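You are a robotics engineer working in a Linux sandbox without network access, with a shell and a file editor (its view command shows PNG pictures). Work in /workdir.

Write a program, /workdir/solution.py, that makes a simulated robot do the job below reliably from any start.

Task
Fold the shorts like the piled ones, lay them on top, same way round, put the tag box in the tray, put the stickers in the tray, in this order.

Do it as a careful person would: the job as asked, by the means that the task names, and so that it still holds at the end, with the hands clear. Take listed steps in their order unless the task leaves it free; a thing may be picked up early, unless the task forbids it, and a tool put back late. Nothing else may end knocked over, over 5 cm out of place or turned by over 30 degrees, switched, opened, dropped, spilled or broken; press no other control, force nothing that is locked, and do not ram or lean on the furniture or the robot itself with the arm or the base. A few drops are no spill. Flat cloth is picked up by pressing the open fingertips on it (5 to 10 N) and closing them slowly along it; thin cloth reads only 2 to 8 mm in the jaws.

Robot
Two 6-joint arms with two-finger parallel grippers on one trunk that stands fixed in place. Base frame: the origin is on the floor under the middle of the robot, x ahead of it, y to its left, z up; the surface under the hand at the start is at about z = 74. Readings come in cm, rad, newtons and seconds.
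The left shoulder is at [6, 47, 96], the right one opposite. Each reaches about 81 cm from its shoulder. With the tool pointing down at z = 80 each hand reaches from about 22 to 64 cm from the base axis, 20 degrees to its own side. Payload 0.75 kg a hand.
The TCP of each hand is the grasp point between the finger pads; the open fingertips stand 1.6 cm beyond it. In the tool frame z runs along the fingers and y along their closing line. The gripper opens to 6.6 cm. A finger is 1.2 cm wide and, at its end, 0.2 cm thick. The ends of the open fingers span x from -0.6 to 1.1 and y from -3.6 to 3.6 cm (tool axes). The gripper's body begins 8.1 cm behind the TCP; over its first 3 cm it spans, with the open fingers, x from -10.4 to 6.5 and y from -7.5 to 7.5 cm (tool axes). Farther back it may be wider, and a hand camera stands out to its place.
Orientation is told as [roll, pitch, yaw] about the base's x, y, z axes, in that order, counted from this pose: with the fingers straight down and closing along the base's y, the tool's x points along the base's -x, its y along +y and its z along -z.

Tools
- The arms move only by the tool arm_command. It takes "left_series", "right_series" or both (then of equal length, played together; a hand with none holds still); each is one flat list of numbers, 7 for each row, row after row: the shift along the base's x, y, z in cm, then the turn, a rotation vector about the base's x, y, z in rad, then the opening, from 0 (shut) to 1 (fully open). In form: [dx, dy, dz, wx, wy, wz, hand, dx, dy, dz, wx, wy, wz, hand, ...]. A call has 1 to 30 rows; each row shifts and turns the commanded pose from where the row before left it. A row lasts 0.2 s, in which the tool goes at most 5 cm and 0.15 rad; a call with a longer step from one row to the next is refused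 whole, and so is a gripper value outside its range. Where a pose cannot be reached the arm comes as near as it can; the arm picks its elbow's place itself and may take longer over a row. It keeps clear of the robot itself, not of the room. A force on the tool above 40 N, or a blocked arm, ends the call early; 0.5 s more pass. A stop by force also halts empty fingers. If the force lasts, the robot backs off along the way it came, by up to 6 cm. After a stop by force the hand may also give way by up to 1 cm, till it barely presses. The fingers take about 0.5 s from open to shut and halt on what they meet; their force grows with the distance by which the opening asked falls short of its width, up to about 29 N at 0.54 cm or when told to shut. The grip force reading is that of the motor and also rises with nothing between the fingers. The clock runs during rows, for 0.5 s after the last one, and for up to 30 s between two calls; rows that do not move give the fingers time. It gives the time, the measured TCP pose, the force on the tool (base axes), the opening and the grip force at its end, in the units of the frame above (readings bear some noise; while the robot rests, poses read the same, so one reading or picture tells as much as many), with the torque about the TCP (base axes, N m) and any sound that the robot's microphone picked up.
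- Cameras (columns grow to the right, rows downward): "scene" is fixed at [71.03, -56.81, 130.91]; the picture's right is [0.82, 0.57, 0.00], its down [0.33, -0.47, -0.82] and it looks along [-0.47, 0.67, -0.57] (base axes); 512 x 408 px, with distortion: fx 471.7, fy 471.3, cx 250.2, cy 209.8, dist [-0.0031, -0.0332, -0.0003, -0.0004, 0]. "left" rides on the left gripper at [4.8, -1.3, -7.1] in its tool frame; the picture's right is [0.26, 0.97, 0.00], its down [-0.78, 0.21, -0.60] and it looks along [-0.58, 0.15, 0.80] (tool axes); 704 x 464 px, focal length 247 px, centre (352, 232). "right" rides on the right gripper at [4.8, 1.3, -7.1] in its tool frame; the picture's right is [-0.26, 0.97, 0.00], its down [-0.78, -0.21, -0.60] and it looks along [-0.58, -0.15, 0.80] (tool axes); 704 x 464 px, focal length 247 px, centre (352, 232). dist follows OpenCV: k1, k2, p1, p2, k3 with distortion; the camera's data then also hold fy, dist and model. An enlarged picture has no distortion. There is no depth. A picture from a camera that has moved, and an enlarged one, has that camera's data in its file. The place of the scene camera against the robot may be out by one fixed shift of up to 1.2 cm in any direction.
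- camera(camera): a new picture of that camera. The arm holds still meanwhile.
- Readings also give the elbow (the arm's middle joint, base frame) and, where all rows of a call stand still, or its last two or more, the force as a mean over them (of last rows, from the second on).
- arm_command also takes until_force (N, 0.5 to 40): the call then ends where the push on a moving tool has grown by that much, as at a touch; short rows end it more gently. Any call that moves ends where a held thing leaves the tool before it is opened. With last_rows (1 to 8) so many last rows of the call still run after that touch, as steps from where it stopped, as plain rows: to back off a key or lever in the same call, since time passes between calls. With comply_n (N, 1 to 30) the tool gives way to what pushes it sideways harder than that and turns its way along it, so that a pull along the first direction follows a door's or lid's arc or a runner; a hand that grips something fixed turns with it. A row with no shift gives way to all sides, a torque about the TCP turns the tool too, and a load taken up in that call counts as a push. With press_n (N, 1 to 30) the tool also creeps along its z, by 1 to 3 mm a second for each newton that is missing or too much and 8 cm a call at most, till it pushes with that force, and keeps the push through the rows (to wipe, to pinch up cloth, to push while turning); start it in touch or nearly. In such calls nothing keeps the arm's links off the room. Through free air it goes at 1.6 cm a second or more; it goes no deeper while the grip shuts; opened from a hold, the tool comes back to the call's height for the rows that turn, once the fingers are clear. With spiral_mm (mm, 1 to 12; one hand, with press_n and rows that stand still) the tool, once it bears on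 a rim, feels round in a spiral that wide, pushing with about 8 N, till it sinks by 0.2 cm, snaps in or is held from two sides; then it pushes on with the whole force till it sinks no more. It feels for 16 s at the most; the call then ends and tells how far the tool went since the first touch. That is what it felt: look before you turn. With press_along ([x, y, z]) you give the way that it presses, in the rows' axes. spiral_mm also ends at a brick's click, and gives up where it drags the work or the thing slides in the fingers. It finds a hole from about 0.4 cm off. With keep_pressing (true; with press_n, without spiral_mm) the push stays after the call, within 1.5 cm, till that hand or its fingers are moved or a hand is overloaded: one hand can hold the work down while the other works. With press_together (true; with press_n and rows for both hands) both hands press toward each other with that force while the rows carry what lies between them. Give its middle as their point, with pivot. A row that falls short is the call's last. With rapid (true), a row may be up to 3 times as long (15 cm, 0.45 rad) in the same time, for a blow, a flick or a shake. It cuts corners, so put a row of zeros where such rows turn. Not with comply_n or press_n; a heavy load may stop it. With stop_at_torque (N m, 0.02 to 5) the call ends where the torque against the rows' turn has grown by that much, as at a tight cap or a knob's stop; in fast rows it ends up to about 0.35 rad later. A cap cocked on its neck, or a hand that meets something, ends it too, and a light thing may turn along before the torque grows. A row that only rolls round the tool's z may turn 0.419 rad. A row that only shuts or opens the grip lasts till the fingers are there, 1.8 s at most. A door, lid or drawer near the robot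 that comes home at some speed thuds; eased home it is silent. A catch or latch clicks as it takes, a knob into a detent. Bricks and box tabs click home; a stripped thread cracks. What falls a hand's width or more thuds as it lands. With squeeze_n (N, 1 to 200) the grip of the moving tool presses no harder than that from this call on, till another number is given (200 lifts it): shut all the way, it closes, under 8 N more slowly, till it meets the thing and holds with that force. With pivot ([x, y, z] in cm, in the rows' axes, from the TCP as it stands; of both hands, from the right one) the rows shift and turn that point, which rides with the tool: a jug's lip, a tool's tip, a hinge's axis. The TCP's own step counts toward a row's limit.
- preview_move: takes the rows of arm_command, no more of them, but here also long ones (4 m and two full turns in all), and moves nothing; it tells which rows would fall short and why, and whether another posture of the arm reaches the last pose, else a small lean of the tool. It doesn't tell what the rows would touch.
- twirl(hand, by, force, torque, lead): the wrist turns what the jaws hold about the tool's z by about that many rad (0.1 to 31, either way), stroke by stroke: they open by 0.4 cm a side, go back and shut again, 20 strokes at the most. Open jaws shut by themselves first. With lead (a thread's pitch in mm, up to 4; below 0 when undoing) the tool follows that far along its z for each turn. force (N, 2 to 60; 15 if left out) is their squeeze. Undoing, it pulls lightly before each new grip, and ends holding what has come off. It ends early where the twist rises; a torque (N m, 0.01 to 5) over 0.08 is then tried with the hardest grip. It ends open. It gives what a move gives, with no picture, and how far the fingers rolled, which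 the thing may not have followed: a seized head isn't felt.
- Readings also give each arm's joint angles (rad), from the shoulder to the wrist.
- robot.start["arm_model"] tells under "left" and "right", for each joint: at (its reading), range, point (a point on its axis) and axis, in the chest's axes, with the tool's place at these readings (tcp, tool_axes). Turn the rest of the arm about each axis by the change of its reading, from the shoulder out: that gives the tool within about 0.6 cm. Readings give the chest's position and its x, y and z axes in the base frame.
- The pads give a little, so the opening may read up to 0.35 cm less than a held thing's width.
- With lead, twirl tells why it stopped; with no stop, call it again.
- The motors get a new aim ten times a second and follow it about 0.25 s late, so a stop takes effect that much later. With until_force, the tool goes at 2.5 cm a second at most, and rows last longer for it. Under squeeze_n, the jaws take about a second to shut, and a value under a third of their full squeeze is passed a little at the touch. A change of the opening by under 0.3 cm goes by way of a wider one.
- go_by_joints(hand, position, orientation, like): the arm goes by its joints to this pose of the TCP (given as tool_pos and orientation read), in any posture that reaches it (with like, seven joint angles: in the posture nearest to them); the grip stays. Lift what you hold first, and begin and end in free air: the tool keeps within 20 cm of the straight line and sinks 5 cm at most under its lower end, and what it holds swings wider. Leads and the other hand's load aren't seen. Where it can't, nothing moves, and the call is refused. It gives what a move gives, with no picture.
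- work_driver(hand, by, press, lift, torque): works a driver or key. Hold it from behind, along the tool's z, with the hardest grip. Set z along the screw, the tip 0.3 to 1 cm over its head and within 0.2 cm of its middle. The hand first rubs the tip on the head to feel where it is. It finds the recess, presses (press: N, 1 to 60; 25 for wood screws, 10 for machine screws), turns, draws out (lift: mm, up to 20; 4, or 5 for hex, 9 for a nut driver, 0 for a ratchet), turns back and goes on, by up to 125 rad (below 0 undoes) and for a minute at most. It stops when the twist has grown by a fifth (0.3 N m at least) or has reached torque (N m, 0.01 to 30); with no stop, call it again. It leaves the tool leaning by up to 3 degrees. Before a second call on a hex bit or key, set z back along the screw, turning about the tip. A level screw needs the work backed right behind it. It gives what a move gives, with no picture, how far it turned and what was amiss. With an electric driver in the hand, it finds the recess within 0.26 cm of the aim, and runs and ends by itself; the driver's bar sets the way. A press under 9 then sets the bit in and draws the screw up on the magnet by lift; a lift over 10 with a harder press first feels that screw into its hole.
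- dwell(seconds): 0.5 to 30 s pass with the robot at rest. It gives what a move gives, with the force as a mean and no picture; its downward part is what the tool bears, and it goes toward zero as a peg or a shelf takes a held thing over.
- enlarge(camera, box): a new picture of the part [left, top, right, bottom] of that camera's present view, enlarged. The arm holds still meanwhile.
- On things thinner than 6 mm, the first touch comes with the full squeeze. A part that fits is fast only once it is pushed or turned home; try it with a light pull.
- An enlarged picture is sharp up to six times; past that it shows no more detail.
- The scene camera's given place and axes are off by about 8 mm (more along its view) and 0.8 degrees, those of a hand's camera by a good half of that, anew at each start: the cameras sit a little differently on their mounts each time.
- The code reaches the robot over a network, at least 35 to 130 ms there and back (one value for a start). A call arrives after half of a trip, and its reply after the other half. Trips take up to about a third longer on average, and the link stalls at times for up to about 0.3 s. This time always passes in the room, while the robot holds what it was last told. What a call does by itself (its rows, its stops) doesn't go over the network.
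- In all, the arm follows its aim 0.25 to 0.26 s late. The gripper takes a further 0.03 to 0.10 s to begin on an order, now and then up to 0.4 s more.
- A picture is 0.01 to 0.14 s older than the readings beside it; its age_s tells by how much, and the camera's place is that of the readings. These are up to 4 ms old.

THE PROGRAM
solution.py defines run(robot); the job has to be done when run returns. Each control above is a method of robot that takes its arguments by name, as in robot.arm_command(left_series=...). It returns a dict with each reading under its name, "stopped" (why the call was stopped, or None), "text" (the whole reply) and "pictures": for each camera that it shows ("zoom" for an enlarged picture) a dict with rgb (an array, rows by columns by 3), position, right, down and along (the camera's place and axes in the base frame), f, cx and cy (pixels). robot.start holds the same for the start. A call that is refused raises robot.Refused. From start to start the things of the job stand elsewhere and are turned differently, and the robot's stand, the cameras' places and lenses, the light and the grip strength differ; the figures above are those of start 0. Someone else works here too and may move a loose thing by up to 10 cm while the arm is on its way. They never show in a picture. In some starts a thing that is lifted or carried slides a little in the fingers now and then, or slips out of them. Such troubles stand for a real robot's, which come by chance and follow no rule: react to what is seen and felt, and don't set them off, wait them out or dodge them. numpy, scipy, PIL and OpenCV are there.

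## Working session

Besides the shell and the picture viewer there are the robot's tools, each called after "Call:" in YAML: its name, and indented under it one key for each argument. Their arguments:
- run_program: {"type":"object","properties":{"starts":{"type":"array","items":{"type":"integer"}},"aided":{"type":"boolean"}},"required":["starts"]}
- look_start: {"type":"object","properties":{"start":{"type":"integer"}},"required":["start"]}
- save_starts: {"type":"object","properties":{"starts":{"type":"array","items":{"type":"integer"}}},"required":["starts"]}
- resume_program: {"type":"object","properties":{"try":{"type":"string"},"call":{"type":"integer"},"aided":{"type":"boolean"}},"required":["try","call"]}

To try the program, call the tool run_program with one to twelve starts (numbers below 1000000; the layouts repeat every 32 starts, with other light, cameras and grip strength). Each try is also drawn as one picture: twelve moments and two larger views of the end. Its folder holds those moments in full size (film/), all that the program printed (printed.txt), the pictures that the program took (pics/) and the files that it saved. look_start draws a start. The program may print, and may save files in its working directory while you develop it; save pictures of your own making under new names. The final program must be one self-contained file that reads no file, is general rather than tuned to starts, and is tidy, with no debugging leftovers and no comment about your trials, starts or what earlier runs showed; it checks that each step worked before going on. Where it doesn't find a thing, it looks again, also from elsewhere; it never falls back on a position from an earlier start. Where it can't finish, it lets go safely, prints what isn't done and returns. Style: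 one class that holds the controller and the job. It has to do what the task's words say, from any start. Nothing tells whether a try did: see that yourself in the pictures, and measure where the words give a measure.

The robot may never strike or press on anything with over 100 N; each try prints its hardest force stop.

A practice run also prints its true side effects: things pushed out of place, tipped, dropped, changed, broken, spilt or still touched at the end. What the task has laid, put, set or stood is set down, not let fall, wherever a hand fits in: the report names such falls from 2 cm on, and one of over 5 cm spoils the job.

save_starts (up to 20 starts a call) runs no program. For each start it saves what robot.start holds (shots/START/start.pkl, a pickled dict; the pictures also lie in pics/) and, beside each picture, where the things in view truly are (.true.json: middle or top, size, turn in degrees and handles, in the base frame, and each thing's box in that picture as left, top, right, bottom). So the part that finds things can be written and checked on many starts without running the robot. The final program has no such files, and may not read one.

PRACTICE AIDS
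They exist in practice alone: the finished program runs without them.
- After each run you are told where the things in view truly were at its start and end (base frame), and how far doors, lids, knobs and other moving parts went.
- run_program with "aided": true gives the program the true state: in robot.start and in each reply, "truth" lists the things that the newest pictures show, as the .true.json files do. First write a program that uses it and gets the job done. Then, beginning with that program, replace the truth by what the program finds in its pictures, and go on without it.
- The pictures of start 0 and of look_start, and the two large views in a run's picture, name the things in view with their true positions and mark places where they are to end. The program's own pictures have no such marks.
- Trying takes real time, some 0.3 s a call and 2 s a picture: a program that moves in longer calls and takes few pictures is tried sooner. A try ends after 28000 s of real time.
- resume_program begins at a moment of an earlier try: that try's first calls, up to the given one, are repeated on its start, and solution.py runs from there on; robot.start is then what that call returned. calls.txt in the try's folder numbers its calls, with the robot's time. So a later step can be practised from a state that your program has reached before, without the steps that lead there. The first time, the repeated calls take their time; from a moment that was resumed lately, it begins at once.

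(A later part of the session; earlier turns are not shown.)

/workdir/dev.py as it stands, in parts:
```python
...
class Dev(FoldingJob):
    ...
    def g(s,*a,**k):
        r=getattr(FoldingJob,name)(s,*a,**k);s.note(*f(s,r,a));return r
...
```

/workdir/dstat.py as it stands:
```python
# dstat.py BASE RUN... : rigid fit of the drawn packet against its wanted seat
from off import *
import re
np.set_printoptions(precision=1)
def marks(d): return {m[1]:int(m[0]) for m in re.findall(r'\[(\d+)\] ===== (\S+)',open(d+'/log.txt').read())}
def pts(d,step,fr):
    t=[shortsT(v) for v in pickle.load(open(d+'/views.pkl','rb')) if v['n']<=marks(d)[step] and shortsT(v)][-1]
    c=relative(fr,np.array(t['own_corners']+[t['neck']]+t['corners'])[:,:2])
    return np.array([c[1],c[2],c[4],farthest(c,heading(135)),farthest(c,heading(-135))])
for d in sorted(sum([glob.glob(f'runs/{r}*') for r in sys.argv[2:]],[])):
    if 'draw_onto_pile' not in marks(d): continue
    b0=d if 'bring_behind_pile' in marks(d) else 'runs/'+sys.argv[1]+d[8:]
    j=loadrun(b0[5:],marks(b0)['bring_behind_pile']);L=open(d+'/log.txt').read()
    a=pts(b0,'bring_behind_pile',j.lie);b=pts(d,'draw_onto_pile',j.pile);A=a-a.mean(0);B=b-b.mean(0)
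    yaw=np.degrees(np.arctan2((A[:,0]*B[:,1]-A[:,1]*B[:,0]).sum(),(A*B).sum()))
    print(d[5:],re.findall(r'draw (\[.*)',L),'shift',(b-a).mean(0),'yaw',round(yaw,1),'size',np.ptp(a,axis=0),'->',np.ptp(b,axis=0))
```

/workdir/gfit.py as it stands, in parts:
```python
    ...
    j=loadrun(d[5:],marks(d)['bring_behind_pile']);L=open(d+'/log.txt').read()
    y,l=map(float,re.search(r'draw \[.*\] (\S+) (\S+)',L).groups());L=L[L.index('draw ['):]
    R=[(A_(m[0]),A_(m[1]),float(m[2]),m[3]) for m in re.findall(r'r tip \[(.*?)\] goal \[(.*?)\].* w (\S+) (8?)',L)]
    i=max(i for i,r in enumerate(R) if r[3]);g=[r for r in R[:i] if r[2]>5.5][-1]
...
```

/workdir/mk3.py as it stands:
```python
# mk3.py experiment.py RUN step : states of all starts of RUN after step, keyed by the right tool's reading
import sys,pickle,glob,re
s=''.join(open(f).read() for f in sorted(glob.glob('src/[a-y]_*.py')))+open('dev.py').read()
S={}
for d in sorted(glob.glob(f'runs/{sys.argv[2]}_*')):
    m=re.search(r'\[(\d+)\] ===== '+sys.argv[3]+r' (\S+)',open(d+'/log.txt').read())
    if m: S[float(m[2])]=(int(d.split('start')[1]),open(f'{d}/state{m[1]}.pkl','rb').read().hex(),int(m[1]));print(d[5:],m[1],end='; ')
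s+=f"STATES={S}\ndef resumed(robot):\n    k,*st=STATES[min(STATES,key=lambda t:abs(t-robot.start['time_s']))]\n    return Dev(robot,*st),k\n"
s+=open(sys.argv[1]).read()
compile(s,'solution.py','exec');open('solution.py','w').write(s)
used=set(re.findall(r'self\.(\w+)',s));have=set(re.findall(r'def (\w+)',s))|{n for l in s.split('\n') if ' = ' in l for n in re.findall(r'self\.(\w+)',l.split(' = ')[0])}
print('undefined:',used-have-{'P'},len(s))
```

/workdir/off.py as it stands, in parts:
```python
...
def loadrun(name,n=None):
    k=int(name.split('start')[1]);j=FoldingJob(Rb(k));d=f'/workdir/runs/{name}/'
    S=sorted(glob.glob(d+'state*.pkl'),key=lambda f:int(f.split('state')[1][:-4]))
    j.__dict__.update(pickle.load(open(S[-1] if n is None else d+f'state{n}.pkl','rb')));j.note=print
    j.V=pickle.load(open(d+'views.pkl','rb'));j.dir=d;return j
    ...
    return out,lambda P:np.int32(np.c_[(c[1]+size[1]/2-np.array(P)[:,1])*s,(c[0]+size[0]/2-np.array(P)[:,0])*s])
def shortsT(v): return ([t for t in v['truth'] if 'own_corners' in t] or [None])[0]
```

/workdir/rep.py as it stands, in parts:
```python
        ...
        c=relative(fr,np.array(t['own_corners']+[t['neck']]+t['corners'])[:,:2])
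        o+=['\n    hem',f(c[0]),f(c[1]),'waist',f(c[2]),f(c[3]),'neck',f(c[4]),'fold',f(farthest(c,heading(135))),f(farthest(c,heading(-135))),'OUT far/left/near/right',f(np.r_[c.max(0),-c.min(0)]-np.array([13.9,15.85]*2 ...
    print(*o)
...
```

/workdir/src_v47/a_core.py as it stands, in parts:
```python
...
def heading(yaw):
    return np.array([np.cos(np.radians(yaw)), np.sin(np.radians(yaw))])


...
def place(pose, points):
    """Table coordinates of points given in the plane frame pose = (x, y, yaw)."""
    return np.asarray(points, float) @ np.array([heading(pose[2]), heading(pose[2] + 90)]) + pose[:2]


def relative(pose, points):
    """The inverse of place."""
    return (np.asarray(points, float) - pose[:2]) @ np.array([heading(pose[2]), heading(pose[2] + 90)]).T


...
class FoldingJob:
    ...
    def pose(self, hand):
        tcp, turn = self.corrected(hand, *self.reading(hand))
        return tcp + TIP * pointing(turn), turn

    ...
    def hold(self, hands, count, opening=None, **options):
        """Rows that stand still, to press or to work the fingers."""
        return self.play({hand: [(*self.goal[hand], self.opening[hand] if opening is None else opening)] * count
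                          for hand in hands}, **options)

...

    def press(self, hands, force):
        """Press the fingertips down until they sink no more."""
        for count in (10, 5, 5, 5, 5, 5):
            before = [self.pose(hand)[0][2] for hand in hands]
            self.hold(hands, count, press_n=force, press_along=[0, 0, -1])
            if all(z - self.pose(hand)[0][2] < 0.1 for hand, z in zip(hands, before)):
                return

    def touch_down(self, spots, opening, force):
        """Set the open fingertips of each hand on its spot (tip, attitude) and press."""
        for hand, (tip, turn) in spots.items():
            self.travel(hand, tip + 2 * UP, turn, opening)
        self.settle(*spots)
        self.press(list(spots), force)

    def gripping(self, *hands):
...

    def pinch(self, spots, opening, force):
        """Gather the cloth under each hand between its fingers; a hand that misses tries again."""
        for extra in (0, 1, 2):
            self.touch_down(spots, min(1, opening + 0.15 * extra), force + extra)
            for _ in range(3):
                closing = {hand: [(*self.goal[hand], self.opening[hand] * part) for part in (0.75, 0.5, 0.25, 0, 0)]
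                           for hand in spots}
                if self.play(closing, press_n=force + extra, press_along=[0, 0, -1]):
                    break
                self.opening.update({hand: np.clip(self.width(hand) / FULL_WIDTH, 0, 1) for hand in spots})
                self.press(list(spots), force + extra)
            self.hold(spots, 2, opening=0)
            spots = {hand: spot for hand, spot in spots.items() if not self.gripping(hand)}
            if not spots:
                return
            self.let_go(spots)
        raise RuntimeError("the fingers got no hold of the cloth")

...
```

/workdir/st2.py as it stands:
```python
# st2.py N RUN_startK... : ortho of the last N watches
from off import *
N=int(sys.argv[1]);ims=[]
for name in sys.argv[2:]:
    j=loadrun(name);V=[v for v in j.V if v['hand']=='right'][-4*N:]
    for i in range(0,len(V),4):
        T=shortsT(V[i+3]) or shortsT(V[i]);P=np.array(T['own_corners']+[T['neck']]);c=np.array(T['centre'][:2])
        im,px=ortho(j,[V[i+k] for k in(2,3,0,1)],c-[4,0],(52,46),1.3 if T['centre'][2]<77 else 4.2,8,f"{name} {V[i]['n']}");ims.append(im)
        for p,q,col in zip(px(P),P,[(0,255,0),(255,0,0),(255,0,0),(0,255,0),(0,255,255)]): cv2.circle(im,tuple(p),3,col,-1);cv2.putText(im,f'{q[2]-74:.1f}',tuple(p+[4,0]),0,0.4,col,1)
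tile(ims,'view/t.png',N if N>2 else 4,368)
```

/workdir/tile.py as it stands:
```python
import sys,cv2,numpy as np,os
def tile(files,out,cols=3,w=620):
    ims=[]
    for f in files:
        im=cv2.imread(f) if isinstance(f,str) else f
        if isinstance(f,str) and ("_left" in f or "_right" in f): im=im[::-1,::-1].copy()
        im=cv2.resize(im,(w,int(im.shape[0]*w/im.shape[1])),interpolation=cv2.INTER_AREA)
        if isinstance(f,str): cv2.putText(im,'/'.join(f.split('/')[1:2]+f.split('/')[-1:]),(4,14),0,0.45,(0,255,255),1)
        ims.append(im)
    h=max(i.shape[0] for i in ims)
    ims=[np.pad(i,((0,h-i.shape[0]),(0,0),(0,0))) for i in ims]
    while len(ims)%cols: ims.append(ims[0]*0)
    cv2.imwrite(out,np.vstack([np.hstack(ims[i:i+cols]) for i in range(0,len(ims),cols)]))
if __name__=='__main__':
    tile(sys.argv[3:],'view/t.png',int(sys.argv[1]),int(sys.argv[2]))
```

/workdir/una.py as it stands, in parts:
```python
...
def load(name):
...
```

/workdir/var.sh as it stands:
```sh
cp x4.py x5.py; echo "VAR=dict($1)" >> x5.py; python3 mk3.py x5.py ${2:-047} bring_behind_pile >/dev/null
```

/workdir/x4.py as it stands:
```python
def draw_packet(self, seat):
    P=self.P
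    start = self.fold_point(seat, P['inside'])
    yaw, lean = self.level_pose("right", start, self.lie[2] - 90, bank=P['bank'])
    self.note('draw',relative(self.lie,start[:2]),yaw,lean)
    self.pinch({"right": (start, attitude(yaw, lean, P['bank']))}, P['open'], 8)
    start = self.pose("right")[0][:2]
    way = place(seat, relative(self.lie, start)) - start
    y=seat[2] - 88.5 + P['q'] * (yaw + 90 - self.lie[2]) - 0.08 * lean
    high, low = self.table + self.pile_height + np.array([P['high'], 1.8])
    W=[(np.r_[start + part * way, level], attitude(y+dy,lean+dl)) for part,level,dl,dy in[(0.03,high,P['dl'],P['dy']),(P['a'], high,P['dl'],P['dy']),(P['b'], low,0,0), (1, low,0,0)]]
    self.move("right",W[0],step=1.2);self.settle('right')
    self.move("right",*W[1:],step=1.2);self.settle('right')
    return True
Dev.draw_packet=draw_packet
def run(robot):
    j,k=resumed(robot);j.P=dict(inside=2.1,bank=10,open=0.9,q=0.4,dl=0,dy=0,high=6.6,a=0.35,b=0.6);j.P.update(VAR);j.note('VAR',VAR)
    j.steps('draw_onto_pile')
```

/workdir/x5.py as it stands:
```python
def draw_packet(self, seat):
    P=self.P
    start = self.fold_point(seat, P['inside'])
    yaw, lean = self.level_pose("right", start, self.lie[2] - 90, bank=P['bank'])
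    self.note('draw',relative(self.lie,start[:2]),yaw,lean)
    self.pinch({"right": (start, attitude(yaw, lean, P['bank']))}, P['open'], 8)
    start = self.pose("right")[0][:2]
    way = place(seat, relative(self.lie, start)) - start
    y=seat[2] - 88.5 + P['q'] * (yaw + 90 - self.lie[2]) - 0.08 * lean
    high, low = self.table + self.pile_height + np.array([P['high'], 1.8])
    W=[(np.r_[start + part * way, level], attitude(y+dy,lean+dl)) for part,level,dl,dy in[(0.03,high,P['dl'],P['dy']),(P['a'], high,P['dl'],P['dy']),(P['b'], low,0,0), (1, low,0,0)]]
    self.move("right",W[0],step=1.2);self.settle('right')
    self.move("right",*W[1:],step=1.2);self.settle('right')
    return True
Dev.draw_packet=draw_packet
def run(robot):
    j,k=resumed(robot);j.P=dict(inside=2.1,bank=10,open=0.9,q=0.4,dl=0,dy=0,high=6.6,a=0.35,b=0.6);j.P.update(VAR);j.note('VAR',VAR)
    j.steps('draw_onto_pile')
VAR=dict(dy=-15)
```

Call:
resume_program:
  try: "047_start121"
  call: 265
  aided: true

```text
start 121: the program ran to its end; ended at 434 s after 30 calls; force stops 0; side effects: none; picture: runs/052_start121/film.png
truly, at the start (base frame, cm): red shorts middle [53.8, -28.0, 74.3], its own corners (two of the hem, then the upper outer ends) [[30.0, 3.7, 74.6], [30.0, -59.7, 74.6], [78.0, -47.8, 74.7], [77.9, -8.5, 75.1]], the middle of its top edge [78.0, -28.0, 74.2], 100% lying open; tag box middle [38.6, 24.1, 75.4], turned 49.0 degrees; order tray top [53.0, 16.0, 74.4], turned -90.0 degrees; stickers middle [38.6, 11.6, 75.3], turned -79.0 degrees; tray middle [53.0, 16.0, 76.0], turned -90.0 degrees
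truly, at the end (base frame, cm): red shorts middle [49.6, -74.5, 78.7], its own corners (two of the hem, then the upper outer ends) [[57.4, -84.8, 78.0], [59.5, -87.5, 77.3], [65.3, -80.3, 77.3], [62.9, -81.0, 79.2]], the middle of its top edge [63.9, -62.5, 79.2], 26% lying open; tag box middle [38.6, 24.1, 75.4], turned 49.0 degrees; order tray top [53.0, 16.0, 74.4], turned -90.0 degrees; stickers middle [38.6, 11.6, 75.3], turned -79.0 degrees; folded red shorts middle [49.4, -76.9, 76.4], turned -86.0 degrees; folded red shorts middle [48.9, -78.1, 74.8], turned -89.0 degrees
```

```bash
cd /workdir && sh var.sh "dy=-15"
```

```text
(no output)
```

Call:
resume_program:
  try: "047_start121"
  call: 265
  aided: true

```text
start 121: the program ran to its end; ended at 434 s after 30 calls; force stops 0; side effects: none; picture: runs/053_start121/film.png
truly, at the start (base frame, cm): red shorts middle [53.8, -28.0, 74.3], its own corners (two of the hem, then the upper outer ends) [[30.0, 3.7, 74.6], [30.0, -59.7, 74.6], [78.0, -47.8, 74.7], [77.9, -8.5, 75.1]], the middle of its top edge [78.0, -28.0, 74.2], 100% lying open; tag box middle [38.6, 24.1, 75.4], turned 49.0 degrees; order tray top [53.0, 16.0, 74.4], turned -90.0 degrees; stickers middle [38.6, 11.6, 75.3], turned -79.0 degrees; tray middle [53.0, 16.0, 76.0], turned -90.0 degrees
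truly, at the end (base frame, cm): red shorts middle [49.6, -74.0, 78.1], its own corners (two of the hem, then the upper outer ends) [[58.3, -83.2, 75.4], [61.4, -84.3, 75.3], [64.7, -78.5, 74.7], [63.2, -78.9, 77.3]], the middle of its top edge [62.4, -60.6, 75.5], 27% lying open; tag box middle [38.6, 24.1, 75.4], turned 49.0 degrees; order tray top [53.0, 16.0, 74.4], turned -90.0 degrees; stickers middle [38.6, 11.6, 75.3], turned -79.0 degrees; folded red shorts middle [43.7, -76.9, 76.4], turned -81.0 degrees; folded red shorts middle [43.4, -77.7, 74.8], turned -84.0 degrees
```

```bash
cd /workdir && ls runs/053_start121/film; python3 -c "
import cv2,glob
print(cv2.imread(sorted(glob.glob('runs/053_start121/film/*png'))[0]).shape)"; python3 tile.py 3 600 $(ls runs/053_start121/film/*.png | sed -n 4,9p)
```

```text
00_390s.png
01_390s.png
02_411s.png
03_411s.png
04_411s.png
05_411s.png
06_434s.png
07_434s.png
08_434s.png
09_434s.png
10_434s.png
11_434s.png
(400, 640, 3)
```

View /workdir/view/t.png

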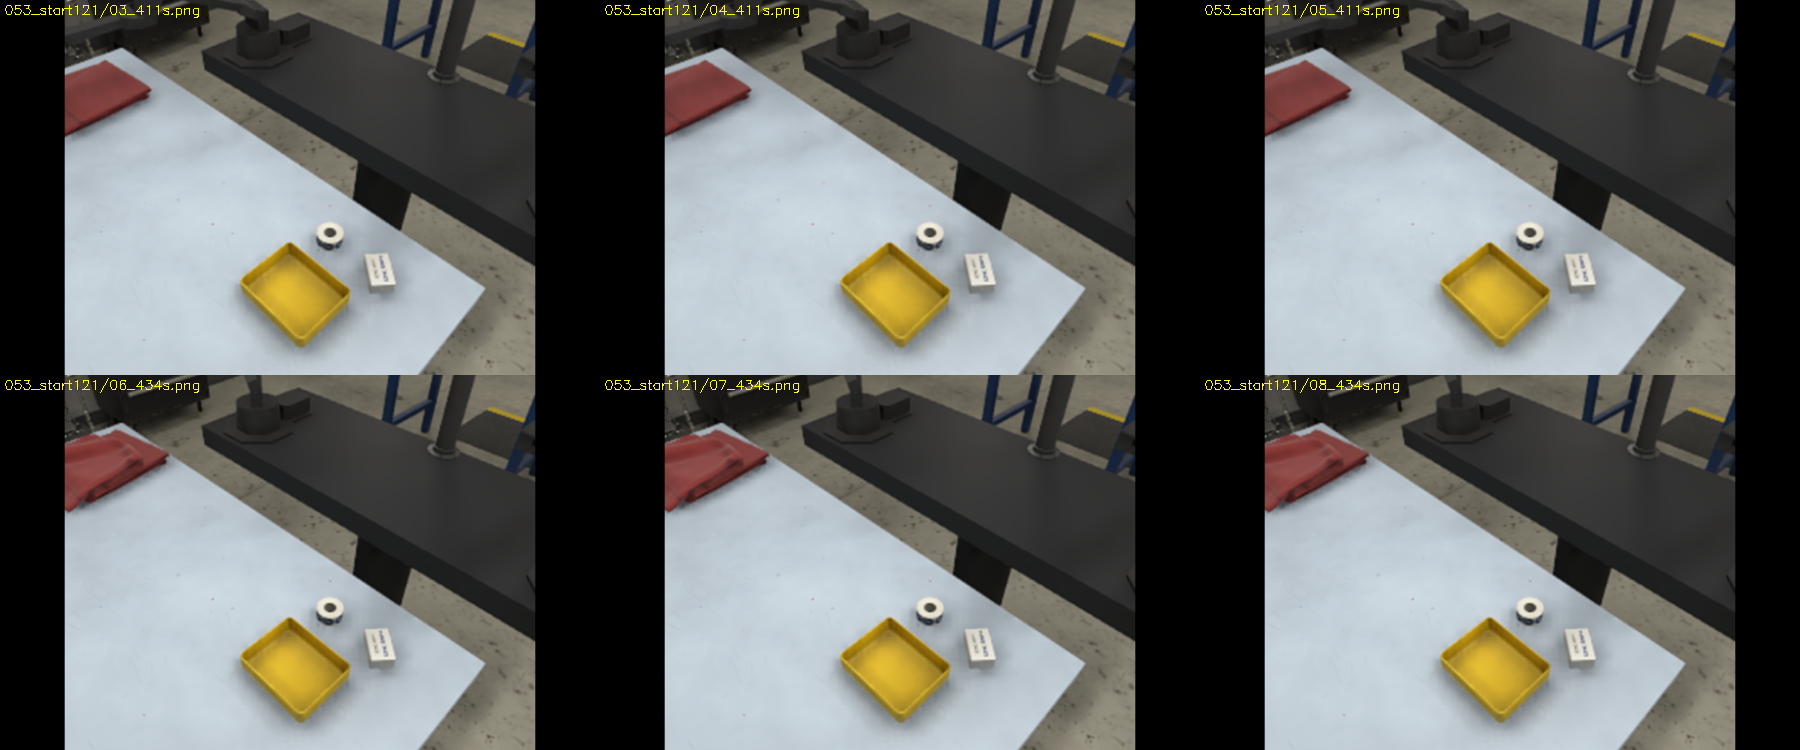

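```bash
cd /workdir && cat > pre.py <<'E'
exec(open('dstat.py').read().split('for d in sorted')[0])
np.set_printoptions(precision=1,linewidth=200)
for d in sorted(sum([glob.glob(f'runs/{r}*') for r in sys.argv[1:]],[])):
    M=marks(d)
    if 'draw_onto_pile' not in M or 'bring_behind_pile' not in M or int(d[14:])%32 not in(1,25,17): continue
    j=loadrun(d[5:],M['bring_behind_pile']);L=open(d+'/log.txt').read()
    T=lambda n:[shortsT(v) for v in j.V if v['n']<=M[n] and shortsT(v)][-1]
    t=T('bring_behind_pile');C=np.array(t['corners']);c=np.c_[relative(j.pile,C[:,:2]),C[:,2]-74];e=T('draw_onto_pile')
    w=re.findall(r' w (\S+) (8?)',L[L.index('draw ['):]);i=max(i for i,x in enumerate(w) if x[1])
    print(d[5:].ljust(13),int(d[14:])%32,'top',round(t['top_z']-74,1),'foldL',c[np.argmax(c[:,:2]@heading(135))],'foldR',c[np.argmax(c[:,:2]@heading(-135))],'grip',w[i][0],w[i+2][0],'end',e['lies_open'],round(e['top_z']-77.2,1))
E
python3 pre.py 035 037 038 039 043 044 045 046 047
```

```text
035_start1    1 top 3.7 foldL [16.7 13.9  1.8] foldR [ 17.8 -13.7   0.8] grip 0.76 0.67 end 0.29 4.1
035_start25   25 top 4.2 foldL [17.4 14.5  2.1] foldR [ 17.6 -13.7   1.9] grip 0.7 0.62 end 0.29 3.6
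037_start65   1 top 2.9 foldL [16.  13.6  1.5] foldR [ 19.7 -12.9   1.6] grip 0.83 0.77 end 0.29 3.8
038_start89   25 top 3.7 foldL [16.5 13.5  2.3] foldR [ 17.9 -13.2   1.4] grip 0.64 0.62 end 0.3 3.9
039_start65   1 top 3.0 foldL [16.4 13.5  1.4] foldR [ 19.  -13.4   0.9] grip 0.74 0.67 end 0.29 3.6
039_start81   17 top 4.0 foldL [17.1 14.3  2.6] foldR [ 18.9 -14.3   0.9] grip 0.88 0.77 end 0.31 2.9
039_start89   25 top 3.4 foldL [17.7 14.3  0.4] foldR [ 17.6 -12.4   0.8] grip 0.71 0.64 end 0.3 3.8
043_start33   1 top 3.5 foldL [16.3 14.7  2. ] foldR [ 18.2 -12.4   0.5] grip 0.7 0.57 end 0.29 3.8
044_start57   25 top 3.7 foldL [18.6 13.6  2.3] foldR [ 18.8 -15.2   1.4] grip 0.86 0.78 end 0.3 4.2
045_start49   17 top 3.3 foldL [17.3 14.3  2.5] foldR [ 18.7 -13.3   1. ] grip 0.68 0.37 end 0.31 2.6
045_start57   25 top 4.3 foldL [17.5 14.7  2.8] foldR [ 17.9 -12.3   1.3] grip 0.7 0.68 end 0.29 3.5
046_start1    1 top 3.6 foldL [17.9 22.   2.3] foldR [17.8 -5.5  0.6] grip 0.9 0.78 end 0.26 4.2
046_start17   17 top 3.6 foldL [17.5 22.9  1.8] foldR [17.8 -4.9  1.4] grip 0.87 0.75 end 0.3 2.9
046_start25   25 top 4.1 foldL [16.9 22.4  0.3] foldR [17.1 -4.9  1.2] grip 0.88 0.78 end 0.31 3.7
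046_start33   1 top 3.5 foldL [16.7 13.9  2. ] foldR [ 16.8 -13.3   1.3] grip 0.83 0.78 end 0.31 2.9
046_start49   17 top 3.8 foldL [17.4 13.8  2. ] foldR [ 17.7 -14.1   1.2] grip 0.81 0.74 end 0.3 2.6
046_start57   25 top 4.0 foldL [18.1 14.8  3.6] foldR [ 18.1 -13.2   2.1] grip 0.94 0.73 end 0.26 5.6
046_start65   1 top 3.8 foldL [16.5 22.5  2.4] foldR [16.8 -5.   1.5] grip 0.9 0.77 end 0.26 4.5
046_start81   17 top 4.1 foldL [18.1 23.2  2.3] foldR [17.5 -5.2  1.4] grip 1.01 0.7 end 0.31 4.0
046_start89   25 top 4.1 foldL [17.2 22.9  2.5] foldR [17.7 -4.7  1.3] grip 0.85 0.71 end 0.3 3.9
047_start1    1 top 3.3 foldL [16.9 13.3  1.3] foldR [ 19.2 -14.8   1.7] grip 0.53 0.34 end 0.31 3.1
047_start113  17 top 3.4 foldL [16.4 13.7  2.6] foldR [ 18.6 -14.7   0.9] grip 0.91 0.77 end 0.3 2.8
047_start121  25 top 3.8 foldL [17.7 13.6  1.4] foldR [ 16.7 -13.1   0.7] grip 0.93 0.75 end 0.27 5.7
047_start17   17 top 3.8 foldL [17.9 14.9  2.2] foldR [ 18.1 -13.9   0.6] grip 0.75 0.68 end 0.3 2.8
047_start25   25 top 3.5 foldL [17.8 13.7  2.6] foldR [ 19.  -14.7   0.8] grip 0.91 0.75 end 0.25 5.0
047_start49   17 top 3.6 foldL [16.8 13.5  2.3] foldR [ 17.4 -14.4   1.3] grip 0.84 0.78 end 0.31 2.7
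047_start57   25 top 3.9 foldL [18.5 14.3  1.6] foldR [ 16.3 -13.3   0.9] grip 0.39 0.36 end 0.31 3.5
047_start65   1 top 4.2 foldL [16.2 13.3  0.7] foldR [ 17.9 -14.3   1.1] grip 0.86 0.77 end 0.3 2.9
047_start97   1 top 3.6 foldL [16.7 13.6  1.1] foldR [ 18.1 -13.5   1.4] grip 0.88 0.73 end 0.31 2.6
```

```bash
cd /workdir && sh var.sh "open=0.68,inside=1.2"
```

```text
(no output)
```

Call:
resume_program:
  try: "047_start121"
  call: 265
  aided: true

```text
start 121: the program ran to its end; ended at 433 s after 30 calls; force stops 0; side effects: none; picture: runs/054_start121/film.png
truly, at the start (base frame, cm): red shorts middle [53.8, -28.0, 74.3], its own corners (two of the hem, then the upper outer ends) [[30.0, 3.7, 74.6], [30.0, -59.7, 74.6], [78.0, -47.8, 74.7], [77.9, -8.5, 75.1]], the middle of its top edge [78.0, -28.0, 74.2], 100% lying open; tag box middle [38.6, 24.1, 75.4], turned 49.0 degrees; order tray top [53.0, 16.0, 74.4], turned -90.0 degrees; stickers middle [38.6, 11.6, 75.3], turned -79.0 degrees; tray middle [53.0, 16.0, 76.0], turned -90.0 degrees
truly, at the end (base frame, cm): red shorts middle [49.8, -74.7, 78.1], its own corners (two of the hem, then the upper outer ends) [[55.0, -89.8, 77.6], [58.1, -91.6, 76.9], [66.4, -78.8, 76.3], [63.7, -80.2, 79.2]], the middle of its top edge [64.5, -61.3, 79.0], 32% lying open; tag box middle [38.6, 24.1, 75.4], turned 49.0 degrees; order tray top [53.0, 16.0, 74.4], turned -90.0 degrees; stickers middle [38.6, 11.6, 75.3], turned -79.0 degrees; folded red shorts middle [49.5, -77.0, 76.4], turned -87.0 degrees; folded red shorts middle [49.0, -78.2, 74.8], turned -90.0 degrees
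```

Call:
resume_program:
  try: "047_start25"
  call: 252
  aided: true

```text
start 25: the program ran to its end; ended at 433 s after 29 calls; force stops 0; side effects: none; picture: runs/055_start25/film.png
truly, at the start (base frame, cm): red shorts middle [53.8, -28.0, 74.3], its own corners (two of the hem, then the upper outer ends) [[30.0, 3.7, 74.6], [30.0, -59.7, 74.6], [78.0, -47.8, 74.7], [77.9, -8.5, 75.1]], the middle of its top edge [78.0, -28.0, 74.2], 100% lying open; tag box middle [38.6, 24.1, 75.4], turned 49.0 degrees; order tray top [53.0, 16.0, 74.4], turned -90.0 degrees; stickers middle [38.6, 11.6, 75.3], turned -79.0 degrees; tray middle [53.0, 16.0, 76.0], turned -90.0 degrees
truly, at the end (base frame, cm): red shorts middle [49.4, -75.2, 78.1], its own corners (two of the hem, then the upper outer ends) [[57.1, -91.1, 77.5], [57.3, -92.5, 77.5], [64.8, -81.2, 77.3], [63.6, -80.3, 79.2]], the middle of its top edge [64.4, -61.7, 77.6], 31% lying open; tag box middle [38.6, 24.1, 75.4], turned 49.0 degrees; order tray top [53.0, 16.0, 74.4], turned -90.0 degrees; stickers middle [38.6, 11.6, 75.3], turned -79.0 degrees; folded red shorts middle [49.5, -76.9, 76.4], turned -86.0 degrees; folded red shorts middle [49.0, -78.1, 74.8], turned -89.0 degrees
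```

Call:
resume_program:
  try: "047_start1"
  call: 251
  aided: true

```text
start 1: the program ran to its end; ended at 434 s after 23 calls; force stops 0; side effects: none; picture: runs/056_start1/film.png
truly, at the start (base frame, cm): red shorts middle [53.8, -28.0, 74.3], its own corners (two of the hem, then the upper outer ends) [[30.0, 3.7, 74.6], [30.0, -59.7, 74.6], [78.0, -47.8, 74.7], [77.9, -8.5, 75.1]], the middle of its top edge [78.0, -28.0, 74.2], 100% lying open; tag box middle [31.6, 14.6, 75.4], turned 27.0 degrees; order tray top [53.0, 16.0, 74.4], turned -90.0 degrees; stickers middle [40.9, 11.5, 75.3], turned 91.0 degrees; tray middle [53.0, 16.0, 76.0], turned -90.0 degrees
truly, at the end (base frame, cm): red shorts middle [52.0, -76.4, 78.1], its own corners (two of the hem, then the upper outer ends) [[59.0, -91.2, 78.1], [59.9, -93.5, 77.1], [67.6, -82.1, 76.0], [65.7, -81.6, 78.8]], the middle of its top edge [66.9, -63.0, 78.1], 31% lying open; tag box middle [31.6, 14.6, 75.4], turned 27.0 degrees; order tray top [53.0, 16.0, 74.4], turned -90.0 degrees; stickers middle [40.9, 11.5, 75.3], turned 91.0 degrees; folded red shorts middle [50.9, -78.6, 76.4], turned -88.0 degrees
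```

```bash
cd /workdir && cat > res.py <<'E'
# res.py FROM TO : summary of resumed draws
from off import *
import re
np.set_printoptions(precision=1)
for d in sorted(glob.glob('runs/*')):
    if not int(sys.argv[1])<=int(d[5:8])<=int(sys.argv[-1]): continue
    j=loadrun(d[5:]);L=open(d+'/log.txt').read()
    if 'draw [' not in L: print(d,'no draw');continue
    t=[shortsT(v) for v in j.V if shortsT(v)][-1]
    c=relative(j.pile,np.array(t['own_corners']+[t['neck']]+t['corners'])[:,:2])
    R=re.findall(r'r tip \[(.*?)\].* w (\S+) (8?)',L[L.index('draw ['):]);i=max(i for i,x in enumerate(R) if x[2]);w0=max(float(r[1]) for r in R[:i]);g=[r for r in R[:i] if float(r[1])>w0-.25][-1]
    print(d[5:],*re.findall(r'VAR (.*)',L.replace("'",'')),*re.findall(r'draw \[.*\] (.*)',L),'z',round(float(g[0].split()[2])-74,1),'grip',R[i][1],R[i+2][1],'OUT',np.r_[c.max(0),-c.min(0)]-np.array([13.9,15.85]*2),'hem',c[0],c[1],'h',round(t['top_z']-77.2,1),t['lies_open'],'FAIL' if 'Error' in L else '')
E
python3 res.py 48 56
```

```text
048_start121 -67.71 33 z 1.4 grip 0.91 0.74 OUT [ 1.7 -0.5 -1.7  0.1] hem [  3.7 -12.6] [  6.8 -15.9] h 5.9 0.28 
049_start121 {a: 0.55, b: 0.75} -67.71 33 z 1.5 grip 0.89 0.74 OUT [ 1.8 -1.  -2.  -0.2] hem [  4.8 -10.7] [  6.4 -15.6] h 5.8 0.27 
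050_start121 {dl: 12} -67.71 33 z 1.4 grip 0.89 0.71 OUT [ 1.4 -1.6 -2.1 -3.2] hem [ 7.2 -8.5] [  8.3 -12.6] h 5.5 0.26 
051_start121 {bank: 0} -59.11 41 z 1.5 grip 0.83 0.69 OUT [ 2.   0.6 -2.4 -1.9] hem [ 6.2 -9.1] [  8.  -13.9] h 5.8 0.26 FAIL
052_start121 {high: 10, a: 0.45, b: 0.72} -67.71 33 z 1.4 grip 0.92 0.72 OUT [ 1.6 -1.5 -2.  -4.8] hem [ 7.6 -8.3] [  9.7 -11. ] h 5.7 0.26 
053_start121 {dy: -15} -67.71 33 z 1.5 grip 0.88 0.69 OUT [ 1.   0.4 -1.6 -5.5] hem [ 8.5 -6.7] [11.6 -7.8] h 5.1 0.27 FAIL
054_start121 {open: 0.68, inside: 1.2} -72.09 30 z 1.3 grip 1.07 0.49 OUT [ 2.7 -0.2 -2.3 -0.7] hem [  5.2 -13.3] [  8.3 -15.1] h 3.8 0.32 
055_start25 {open: 0.68, inside: 1.2} -71.85 30 z 1.2 grip 0.86 0.75 OUT [ 1.2 -1.1 -1.6  0.2] hem [  7.3 -14.7] [  7.5 -16.1] h 3.3 0.31 
056_start1 {open: 0.68, inside: 1.2} -67.13 42 z 2.7 grip 0.39 0.36 OUT [ 2.5 -0.7 -2.4 -0.4] hem [  8.  -13.2] [  8.9 -15.4] h 3.0 0.31 
```

```bash
cd /workdir && cat > pz.py <<'E'
import glob,re,sys,numpy as np,pickle
out={}
for d in sorted(sum([glob.glob(f'runs/{r}*') for r in sys.argv[1:]],[])):
    L=open(d+'/log.txt').read();parts=re.split(r'===== (\S+)',L)
    table=pickle.load(open(sorted(glob.glob(d+'/state*.pkl'))[0],'rb'))['table']
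    for txt,name in zip(parts[0::2],parts[1::2]):
        for h in 'lr':
            R=[(float(m[0].split()[2])-table,float(m[1]),m[2]) for m in re.findall(h+r' tip \[(.*?)\].* w (\S+) (\d?)',txt)]
            i=0
            while i<len(R):
                if R[i][2]:
                    k=i
                    while R[k][2]: k+=1
                    S=R[i:k]
                    if S[0][1]>3 and S[-1][1]<1.5:
                        o=[s for s in S if s[1]>S[0][1]-.3]
                        out.setdefault(name+h,[]).append((round(o[-1][0],1),round(S[-1][0],1),len(o),S[-1][1],R[k+1][1],d[5:8]+'_'+d[14:]))
                    i=k
                i+=1
for k,v in out.items():
    a=np.array([x[:5] for x in v]);print(k,len(v),'z_open,z_shut,calls,grip,lifted',a.mean(0).round(2),a.std(0).round(2))
    print('  highest',*sorted(v)[::-1][:6]);print('  thinnest',*sorted(v,key=lambda x:x[4])[:7])
E
python3 pz.py 038 039 043 044 045 046 047 | tr -d "',"
```

```text
fold_waistr 87 z_openz_shutcallsgriplifted [1.17 1.19 2.02 0.36 0.54] [0.17 0.17 0.15 0.15 0.85]
  highest (1.8 1.8 2 0.38 0.36 047_113) (1.6 1.6 2 0.35 0.3 038_67) (1.5 1.5 2 0.32 0.29 039_53) (1.4 1.4 2 0.36 0.34 047_1) (1.4 1.4 2 0.33 0.3 038_64) (1.4 1.3 2 0.33 0.3 045_45)
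  thinnest (1.0 1.0 2 0.26 0.22 038_83) (1.1 1.1 2 0.23 0.22 039_34) (0.7 0.7 2 0.23 0.22 045_54) (1.2 1.3 2 0.26 0.22 046_65) (1.2 1.2 2 0.26 0.22 047_65) (1.3 1.3 2 0.25 0.23 039_69) (1.1 1.2 3 0.23 0.23 044_36)
fold_legr 82 z_openz_shutcallsgriplifted [0.82 0.84 2.07 0.43 0.36] [0.32 0.33 0.26 0.24 0.22]
  highest (1.5 1.5 2 0.4 0.25 038_67) (1.4 1.4 2 0.67 0.41 039_53) (1.3 1.4 2 0.38 0.34 038_66) (1.2 1.4 2 0.76 0.14 038_71) (1.2 1.4 2 0.23 0.21 039_69) (1.2 1.3 2 0.88 0.83 044_41)
  thinnest (1.2 1.4 2 0.76 0.14 038_71) (1.1 1.2 2 0.17 0.17 044_37) (0.9 0.9 2 0.21 0.18 038_70) (1.2 1.2 2 0.28 0.18 039_75) (1.1 1.1 2 0.18 0.18 043_33) (1.1 1.1 2 0.18 0.18 044_33) (1.0 1.0 2 0.86 0.18 044_57)
tuck_legsl 79 z_openz_shutcallsgriplifted [1.45 1.49 2.   0.82 0.76] [0.19 0.2  0.   0.11 0.07]
  highest (1.9 2.0 2 0.82 0.79 047_113) (1.8 2.0 2 0.77 0.66 046_81) (1.8 1.9 2 1.03 0.73 039_81) (1.8 1.8 2 0.84 0.84 045_49) (1.8 1.8 2 0.78 0.75 038_70) (1.8 1.8 2 0.73 0.71 047_17)
  thinnest (1.2 1.2 2 0.61 0.61 044_41) (1.2 1.2 2 0.65 0.62 045_63) (1.6 1.5 2 0.63 0.63 038_94) (1.5 1.5 2 0.68 0.64 044_47) (1.5 1.5 2 0.67 0.64 047_90) (1.2 1.3 2 1.12 0.65 038_71) (1.5 1.5 2 0.65 0.65 046_122)
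tuck_legsr 79 z_openz_shutcallsgriplifted [1.06 1.08 2.   0.84 0.78] [0.12 0.13 0.   0.11 0.08]
  highest (1.5 1.6 2 0.84 0.79 047_113) (1.4 1.5 2 0.75 0.75 038_67) (1.3 1.3 2 0.85 0.82 039_53) (1.3 1.2 2 0.9 0.87 046_1) (1.2 1.3 2 0.96 0.75 043_33) (1.2 1.3 2 0.81 0.81 047_1)
  thinnest (1.0 0.9 2 0.65 0.61 044_36) (1.0 1.0 2 0.65 0.61 046_17) (1.1 1.1 2 0.66 0.62 044_41) (1.2 1.2 2 0.65 0.62 045_33) (1.1 1.1 2 0.68 0.65 045_63) (1.1 1.2 2 0.93 0.67 044_37) (1.1 1.1 2 0.7 0.67 047_65)
draw_onto_piler 84 z_openz_shutcallsgriplifted [1.48 1.42 2.76 0.86 1.1 ] [0.48 0.29 0.96 0.15 1.34]
  highest (2.6 1.3 1 0.53 0.34 047_1) (2.5 1.8 1 0.88 0.77 039_81) (2.4 2.3 1 0.91 0.77 047_113) (2.4 1.8 2 0.89 0.79 039_58) (2.4 1.5 1 0.88 0.73 047_97) (2.4 1.4 1 0.39 0.36 047_57)
  thinnest (2.6 1.3 1 0.53 0.34 047_1) (1.9 1.8 2 0.38 0.36 044_122) (2.4 1.4 1 0.39 0.36 047_57) (1.6 1.5 3 0.68 0.37 045_49) (2.3 2.1 1 0.66 0.56 047_58) (2.1 1.5 1 0.7 0.57 043_33) (2.0 1.7 3 0.64 0.62 038_89)
faill 3 z_openz_shutcallsgriplifted [1.43 1.43 2.   0.82 0.78] [0.09 0.09 0.   0.05 0.06]
  highest (1.5 1.5 2 0.88 0.86 044_33) (1.5 1.5 2 0.76 0.73 044_63) (1.3 1.3 2 0.81 0.76 044_35)
  thinnest (1.5 1.5 2 0.76 0.73 044_63) (1.3 1.3 2 0.81 0.76 044_35) (1.5 1.5 2 0.88 0.86 044_33)
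failr 3 z_openz_shutcallsgriplifted [1.1  1.1  2.   0.76 0.72] [0.08 0.08 0.   0.09 0.08]
  highest (1.2 1.2 2 0.7 0.68 044_33) (1.1 1.1 2 0.89 0.84 044_63) (1.0 1.0 2 0.68 0.65 044_35)
  thinnest (1.0 1.0 2 0.68 0.65 044_35) (1.2 1.2 2 0.7 0.68 044_33) (1.1 1.1 2 0.89 0.84 044_63)
```

```bash
cd /workdir && cat > xfit.py <<'E'
exec(open('dstat.py').read().split('for d in sorted')[0])
A_=lambda s:np.array(s.split(),float)
rows=[]
for d in sorted(sum([glob.glob(f'runs/{r}*') for r in sys.argv[1:]],[])):
    if 'draw_onto_pile' not in marks(d): continue
    j=loadrun(d[5:],marks(d)['bring_behind_pile']);L=open(d+'/log.txt').read()
    a=pts(d,'bring_behind_pile',j.lie);b=pts(d,'draw_onto_pile',j.pile);A=a-a.mean(0);B=b-b.mean(0)
    yaw=np.degrees(np.arctan2((A[:,0]*B[:,1]-A[:,1]*B[:,0]).sum(),(A*B).sum()))
    y,l=map(float,re.search(r'draw \[.*\] (\S+) (\S+)',L).groups());L=L[L.index('draw ['):]
    R=[(A_(m[0]),A_(m[1]),float(m[2]),m[3]) for m in re.findall(r'r tip \[(.*?)\] goal \[(.*?)\].* w (\S+) (8?)',L)]
    i=max(i for i,r in enumerate(R) if r[3]);f=min(i for i,r in enumerate(R) if r[3]);e=[k for k in range(i,len(R)) if R[k][2]>2.5][0]-1
    if R[i+2][2]<0.5 or np.ptp(b,axis=0)[1]<np.ptp(a,axis=0)[1]-3.8: continue
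    seat=relative(j.pile,R[e][1][:2])-relative(j.lie,R[i+1][0][:2])
    rows.append([int(d[5:8]),int(d[14:])%32,y-j.lie[2]+90,l,*(R[i+1][0]-R[0][1])[:2],*(R[f][0]-R[0][1])[:2],*(R[e][0]-R[e][1])[:2],1,*((b-a).mean(0)-seat),*seat,yaw])
X=np.array(rows,float);np.set_printoptions(precision=2)
print(len(X),'cols 2 q,3 lean,4 5 shut-goal,6 7 first-goal,8 9 end err')
for t,C in((11,([10],[4,10],[2,4,10],[2,3,4,6,8,10])),(12,([10],[5,10],[2,3,5,10],[2,3,5,7,9,10]))):
  for cols in C:
    c=np.linalg.lstsq(X[:,cols],X[:,t],rcond=None)[0];r=X[:,t]-X[:,cols]@c;print(t,cols,c,np.sqrt(np.diag(np.linalg.inv(X[:,cols].T@X[:,cols])))*r.std(),r.std().round(2))
print(X.mean(0));print(X.std(0))
E
python3 xfit.py 038 039 043 044 045 047
```

```text
60 cols 2 q,3 lean,4 5 shut-goal,6 7 first-goal,8 9 end err
11 [10] [-0.96] [0.08] 0.64
11 [4, 10] [-0.38 -0.67] [0.2  0.17] 0.62
11 [2, 4, 10] [ 0.02 -0.21 -0.92] [0.01 0.21 0.21] 0.6
11 [2, 3, 4, 6, 8, 10] [ 0.02 -0.01  0.07 -0.59  1.66 -0.65] [0.01 0.01 0.27 0.52 0.69 0.23] 0.56
12 [10] [0.03] [0.07] 0.56
12 [5, 10] [0.62 0.23] [0.32 0.13] 0.54
12 [2, 3, 5, 10] [-0.    0.01  0.15 -0.23] [0.01 0.01 0.34 0.18] 0.5
12 [2, 3, 5, 7, 9, 10] [ 0.    0.02  0.06  0.05 -1.09 -0.33] [0.01 0.01 0.43 0.37 0.8  0.19] 0.49
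[42.37 15.02  7.33 21.83  0.76 -0.33  0.32 -0.17 -0.02 -0.02  1.   -0.96  0.03  0.89 -0.05  0.09]
[ 3.15  9.46 10.65 17.56  0.39  0.22  0.22  0.25  0.12  0.09  0.    0.64  0.56  0.12  0.12  2.29]
```

```bash
cd /workdir && python3 - <<'E'
s=open('src/a_core.py').read()
old=s[s.index("    def press(self"):s.index("    def touch_down")]
new='''    def press(self, hands, force, least=1):
        """Press the fingertips down, for at least so many spells, until they sink no more."""
        for spell in range(1, 7):
            before = [self.pose(hand)[0][2] for hand in hands]
            self.hold(hands, 10 if spell <= least else 5, press_n=force, press_along=[0, 0, -1])
            if spell >= least and all(z - self.pose(hand)[0][2] < 0.1 for hand, z in zip(hands, before)):
                return

'''
s=s.replace(old,new)
s=s.replace("def touch_down(self, spots, opening, force):","def touch_down(self, spots, opening, force, spells=1):").replace("        self.press(list(spots), force)\n","        self.press(list(spots), force, spells)\n")
s=s.replace("def pinch(self, spots, opening, force):","def pinch(self, spots, opening, force, spells=1):").replace("min(1, opening + 0.15 * extra), force + extra)","min(1, opening + 0.15 * extra), force + extra, spells)")
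open('src/a_core.py','w').write(s)
s=open('x4.py').read()
s=s.replace("P['open'], 8)","P['open'], 8, P['n'])").replace("b=0.6)","b=0.6,n=3)")
s=s.replace("way = place(seat, relative(self.lie, start)) - start","way = place(seat, relative(self.lie, start)-[0.05*(yaw+90-self.lie[2]),0]) - start")
open('x4.py','w').write(s)
E
sh var.sh "open=0.8,inside=1.65"
```

```text
(no output)
```

Call:
resume_program:
  try: "047_start1"
  call: 251
  aided: true

```text
start 1: the program ran to its end; ended at 433 s after 24 calls; force stops 0; side effects: none; picture: runs/057_start1/film.png
truly, at the start (base frame, cm): red shorts middle [53.8, -28.0, 74.3], its own corners (two of the hem, then the upper outer ends) [[30.0, 3.7, 74.6], [30.0, -59.7, 74.6], [78.0, -47.8, 74.7], [77.9, -8.5, 75.1]], the middle of its top edge [78.0, -28.0, 74.2], 100% lying open; tag box middle [31.6, 14.6, 75.4], turned 27.0 degrees; order tray top [53.0, 16.0, 74.4], turned -90.0 degrees; stickers middle [40.9, 11.5, 75.3], turned 91.0 degrees; tray middle [53.0, 16.0, 76.0], turned -90.0 degrees
truly, at the end (base frame, cm): red shorts middle [51.3, -76.4, 78.1], its own corners (two of the hem, then the upper outer ends) [[58.1, -91.3, 78.1], [59.1, -93.6, 77.1], [67.3, -82.2, 76.8], [65.0, -81.7, 78.9]], the middle of its top edge [66.2, -62.9, 78.4], 32% lying open; tag box middle [31.6, 14.6, 75.4], turned 27.0 degrees; order tray top [53.0, 16.0, 74.4], turned -90.0 degrees; stickers middle [40.9, 11.5, 75.3], turned 91.0 degrees; folded red shorts middle [51.0, -78.5, 76.4], turned -88.0 degrees
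```

Call:
resume_program:
  try: "047_start25"
  call: 252
  aided: true

```text
start 25: the program ran to its end; ended at 434 s after 28 calls; force stops 0; side effects: none; picture: runs/058_start25/film.png
truly, at the start (base frame, cm): red shorts middle [53.8, -28.0, 74.3], its own corners (two of the hem, then the upper outer ends) [[30.0, 3.7, 74.6], [30.0, -59.7, 74.6], [78.0, -47.8, 74.7], [77.9, -8.5, 75.1]], the middle of its top edge [78.0, -28.0, 74.2], 100% lying open; tag box middle [38.6, 24.1, 75.4], turned 49.0 degrees; order tray top [53.0, 16.0, 74.4], turned -90.0 degrees; stickers middle [38.6, 11.6, 75.3], turned -79.0 degrees; tray middle [53.0, 16.0, 76.0], turned -90.0 degrees
truly, at the end (base frame, cm): red shorts middle [48.0, -75.8, 78.1], its own corners (two of the hem, then the upper outer ends) [[54.2, -92.5, 77.4], [54.5, -93.7, 77.6], [62.8, -83.0, 77.7], [61.6, -82.2, 79.2]], the middle of its top edge [64.0, -63.5, 78.1], 30% lying open; tag box middle [38.6, 24.1, 75.4], turned 49.0 degrees; order tray top [53.0, 16.0, 74.4], turned -90.0 degrees; stickers middle [38.6, 11.6, 75.3], turned -79.0 degrees; folded red shorts middle [49.5, -76.9, 76.4], turned -86.0 degrees; folded red shorts middle [48.9, -78.1, 74.8], turned -89.0 degrees
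```

Call:
resume_program:
  try: "047_start121"
  call: 265
  aided: true

```text
start 121: the program ran to its end; ended at 435 s after 30 calls; force stops 0; side effects: none; picture: runs/059_start121/film.png
truly, at the start (base frame, cm): red shorts middle [53.8, -28.0, 74.3], its own corners (two of the hem, then the upper outer ends) [[30.0, 3.7, 74.6], [30.0, -59.7, 74.6], [78.0, -47.8, 74.7], [77.9, -8.5, 75.1]], the middle of its top edge [78.0, -28.0, 74.2], 100% lying open; tag box middle [38.6, 24.1, 75.4], turned 49.0 degrees; order tray top [53.0, 16.0, 74.4], turned -90.0 degrees; stickers middle [38.6, 11.6, 75.3], turned -79.0 degrees; tray middle [53.0, 16.0, 76.0], turned -90.0 degrees
truly, at the end (base frame, cm): red shorts middle [48.8, -74.4, 78.4], its own corners (two of the hem, then the upper outer ends) [[53.0, -89.2, 77.3], [56.5, -91.9, 77.2], [65.3, -78.4, 77.4], [62.4, -79.7, 79.2]], the middle of its top edge [62.7, -61.0, 79.4], 29% lying open; tag box middle [38.6, 24.1, 75.4], turned 49.0 degrees; order tray top [53.0, 16.0, 74.4], turned -90.0 degrees; stickers middle [38.6, 11.6, 75.3], turned -79.0 degrees; folded red shorts middle [49.5, -77.0, 76.4], turned -87.0 degrees; folded red shorts middle [49.0, -78.2, 74.8], turned -89.0 degrees
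```

```bash
cd /workdir && python3 res.py 57 59
```

```text
057_start1 {open: 0.8, inside: 1.65} -62.95 40 z 2.6 grip 0.34 0.31 OUT [ 2.2 -0.6 -1.5 -0.3] hem [  7.1 -13.3] [  8.1 -15.6] h 3.0 0.32 
058_start25 {open: 0.8, inside: 1.65} -71.81 34 z 1.3 grip 0.94 0.81 OUT [ 0.4 -1.3  0.7  1.4] hem [  4.4 -16.1] [  4.7 -17.3] h 3.4 0.3 
059_start121 {open: 0.8, inside: 1.65} -72.05 34 z 1.4 grip 0.8 0.65 OUT [ 1.6  0.2 -0.9 -0.4] hem [  3.2 -12.7] [  6.7 -15.4] h 5.7 0.29 
```

```bash
cd /workdir && head -14 runs/057_start1/log.txt | cut -c1-130; grep -n "" runs/057_start1/calls.txt | sed -n 4,8p | cut -c1-200; python3 st2.py 1 057_start1 058_start25 059_start121 054_start121; cp view/t.png view/a.png; python3 st2.py 4 047_start121; python3 -c "
import cv2,numpy as np
cv2.imwrite('view/t.png',np.vstack([cv2.imread('view/a.png'),cv2.imread('view/t.png')]))"
```

```text
[251] VAR {'open': 0.8, 'inside': 1.65}
[251] draw [-11.9   1.7] -62.95 40
[252]   . r tip [ 69.4 -77.6  77. ] goal [ 68.5 -77.3  77.2] F [-6.2, 3.5, 14.7] w 5.26  
[253]   . r tip [ 69.1 -77.5  76.8] goal [ 68.5 -77.3  77.2] F [13.1, -5.3, 7.0] w 5.21  
[254]   . r tip [ 68.4 -77.2  76.6] goal [ 68.5 -77.3  77.2] F [11.4, -4.3, 5.8] w 5.21  
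[255]   . r tip [ 68.3 -77.2  76.6] goal [ 68.5 -77.3  77.2] F [0.3, -0.2, 7.1] w 5.21  
[256]   . r tip [ 68.3 -77.1  76.6] goal [ 68.5 -77.3  76.6] F [-7.4, 2.4, 10.7] w 5.24 8 
[257]   . r tip [ 68.3 -77.2  76.6] goal [ 68.5 -77.3  76.6] F [-5.6, 2.9, 11.2] w 5.26 8 
[258]   . r tip [ 68.3 -77.2  76.6] goal [ 68.5 -77.3  76.6] F [-5.5, 3.2, 10.8] w 5.26 8 
[259]   . r tip [ 68.  -77.3  75.3] goal [ 68.5 -77.3  75.3] F [-4.6, 1.8, 10.7] w 0.34 8 
[260]   . r tip [ 68.  -77.3  75.3] goal [ 68.5 -77.3  75.3] F [-6.0, 2.5, 10.4] w 0.34  
[261]   . r tip [ 66.3 -77.2  82.2] goal [ 67.2 -77.3  83.9] F [-14.8, 3.2, 1.2] w 0.31  
[262]   . r tip [ 67.  -77.5  83.7] goal [ 67.2 -77.3  83.9] F [-12.9, 4.2, 0.9] w 0.31  
[263]   . r tip [ 38.8 -75.8  79.1] goal [ 38.6 -76.   79.1] F [9.3, -2.2, -3.6] w 0.34  
4:4 5.4 s arm_command
5:5 5.6 s camera
6:6 7.8 s arm_command
7:7 7.9 s camera
8:8 9.2 s arm_command
```

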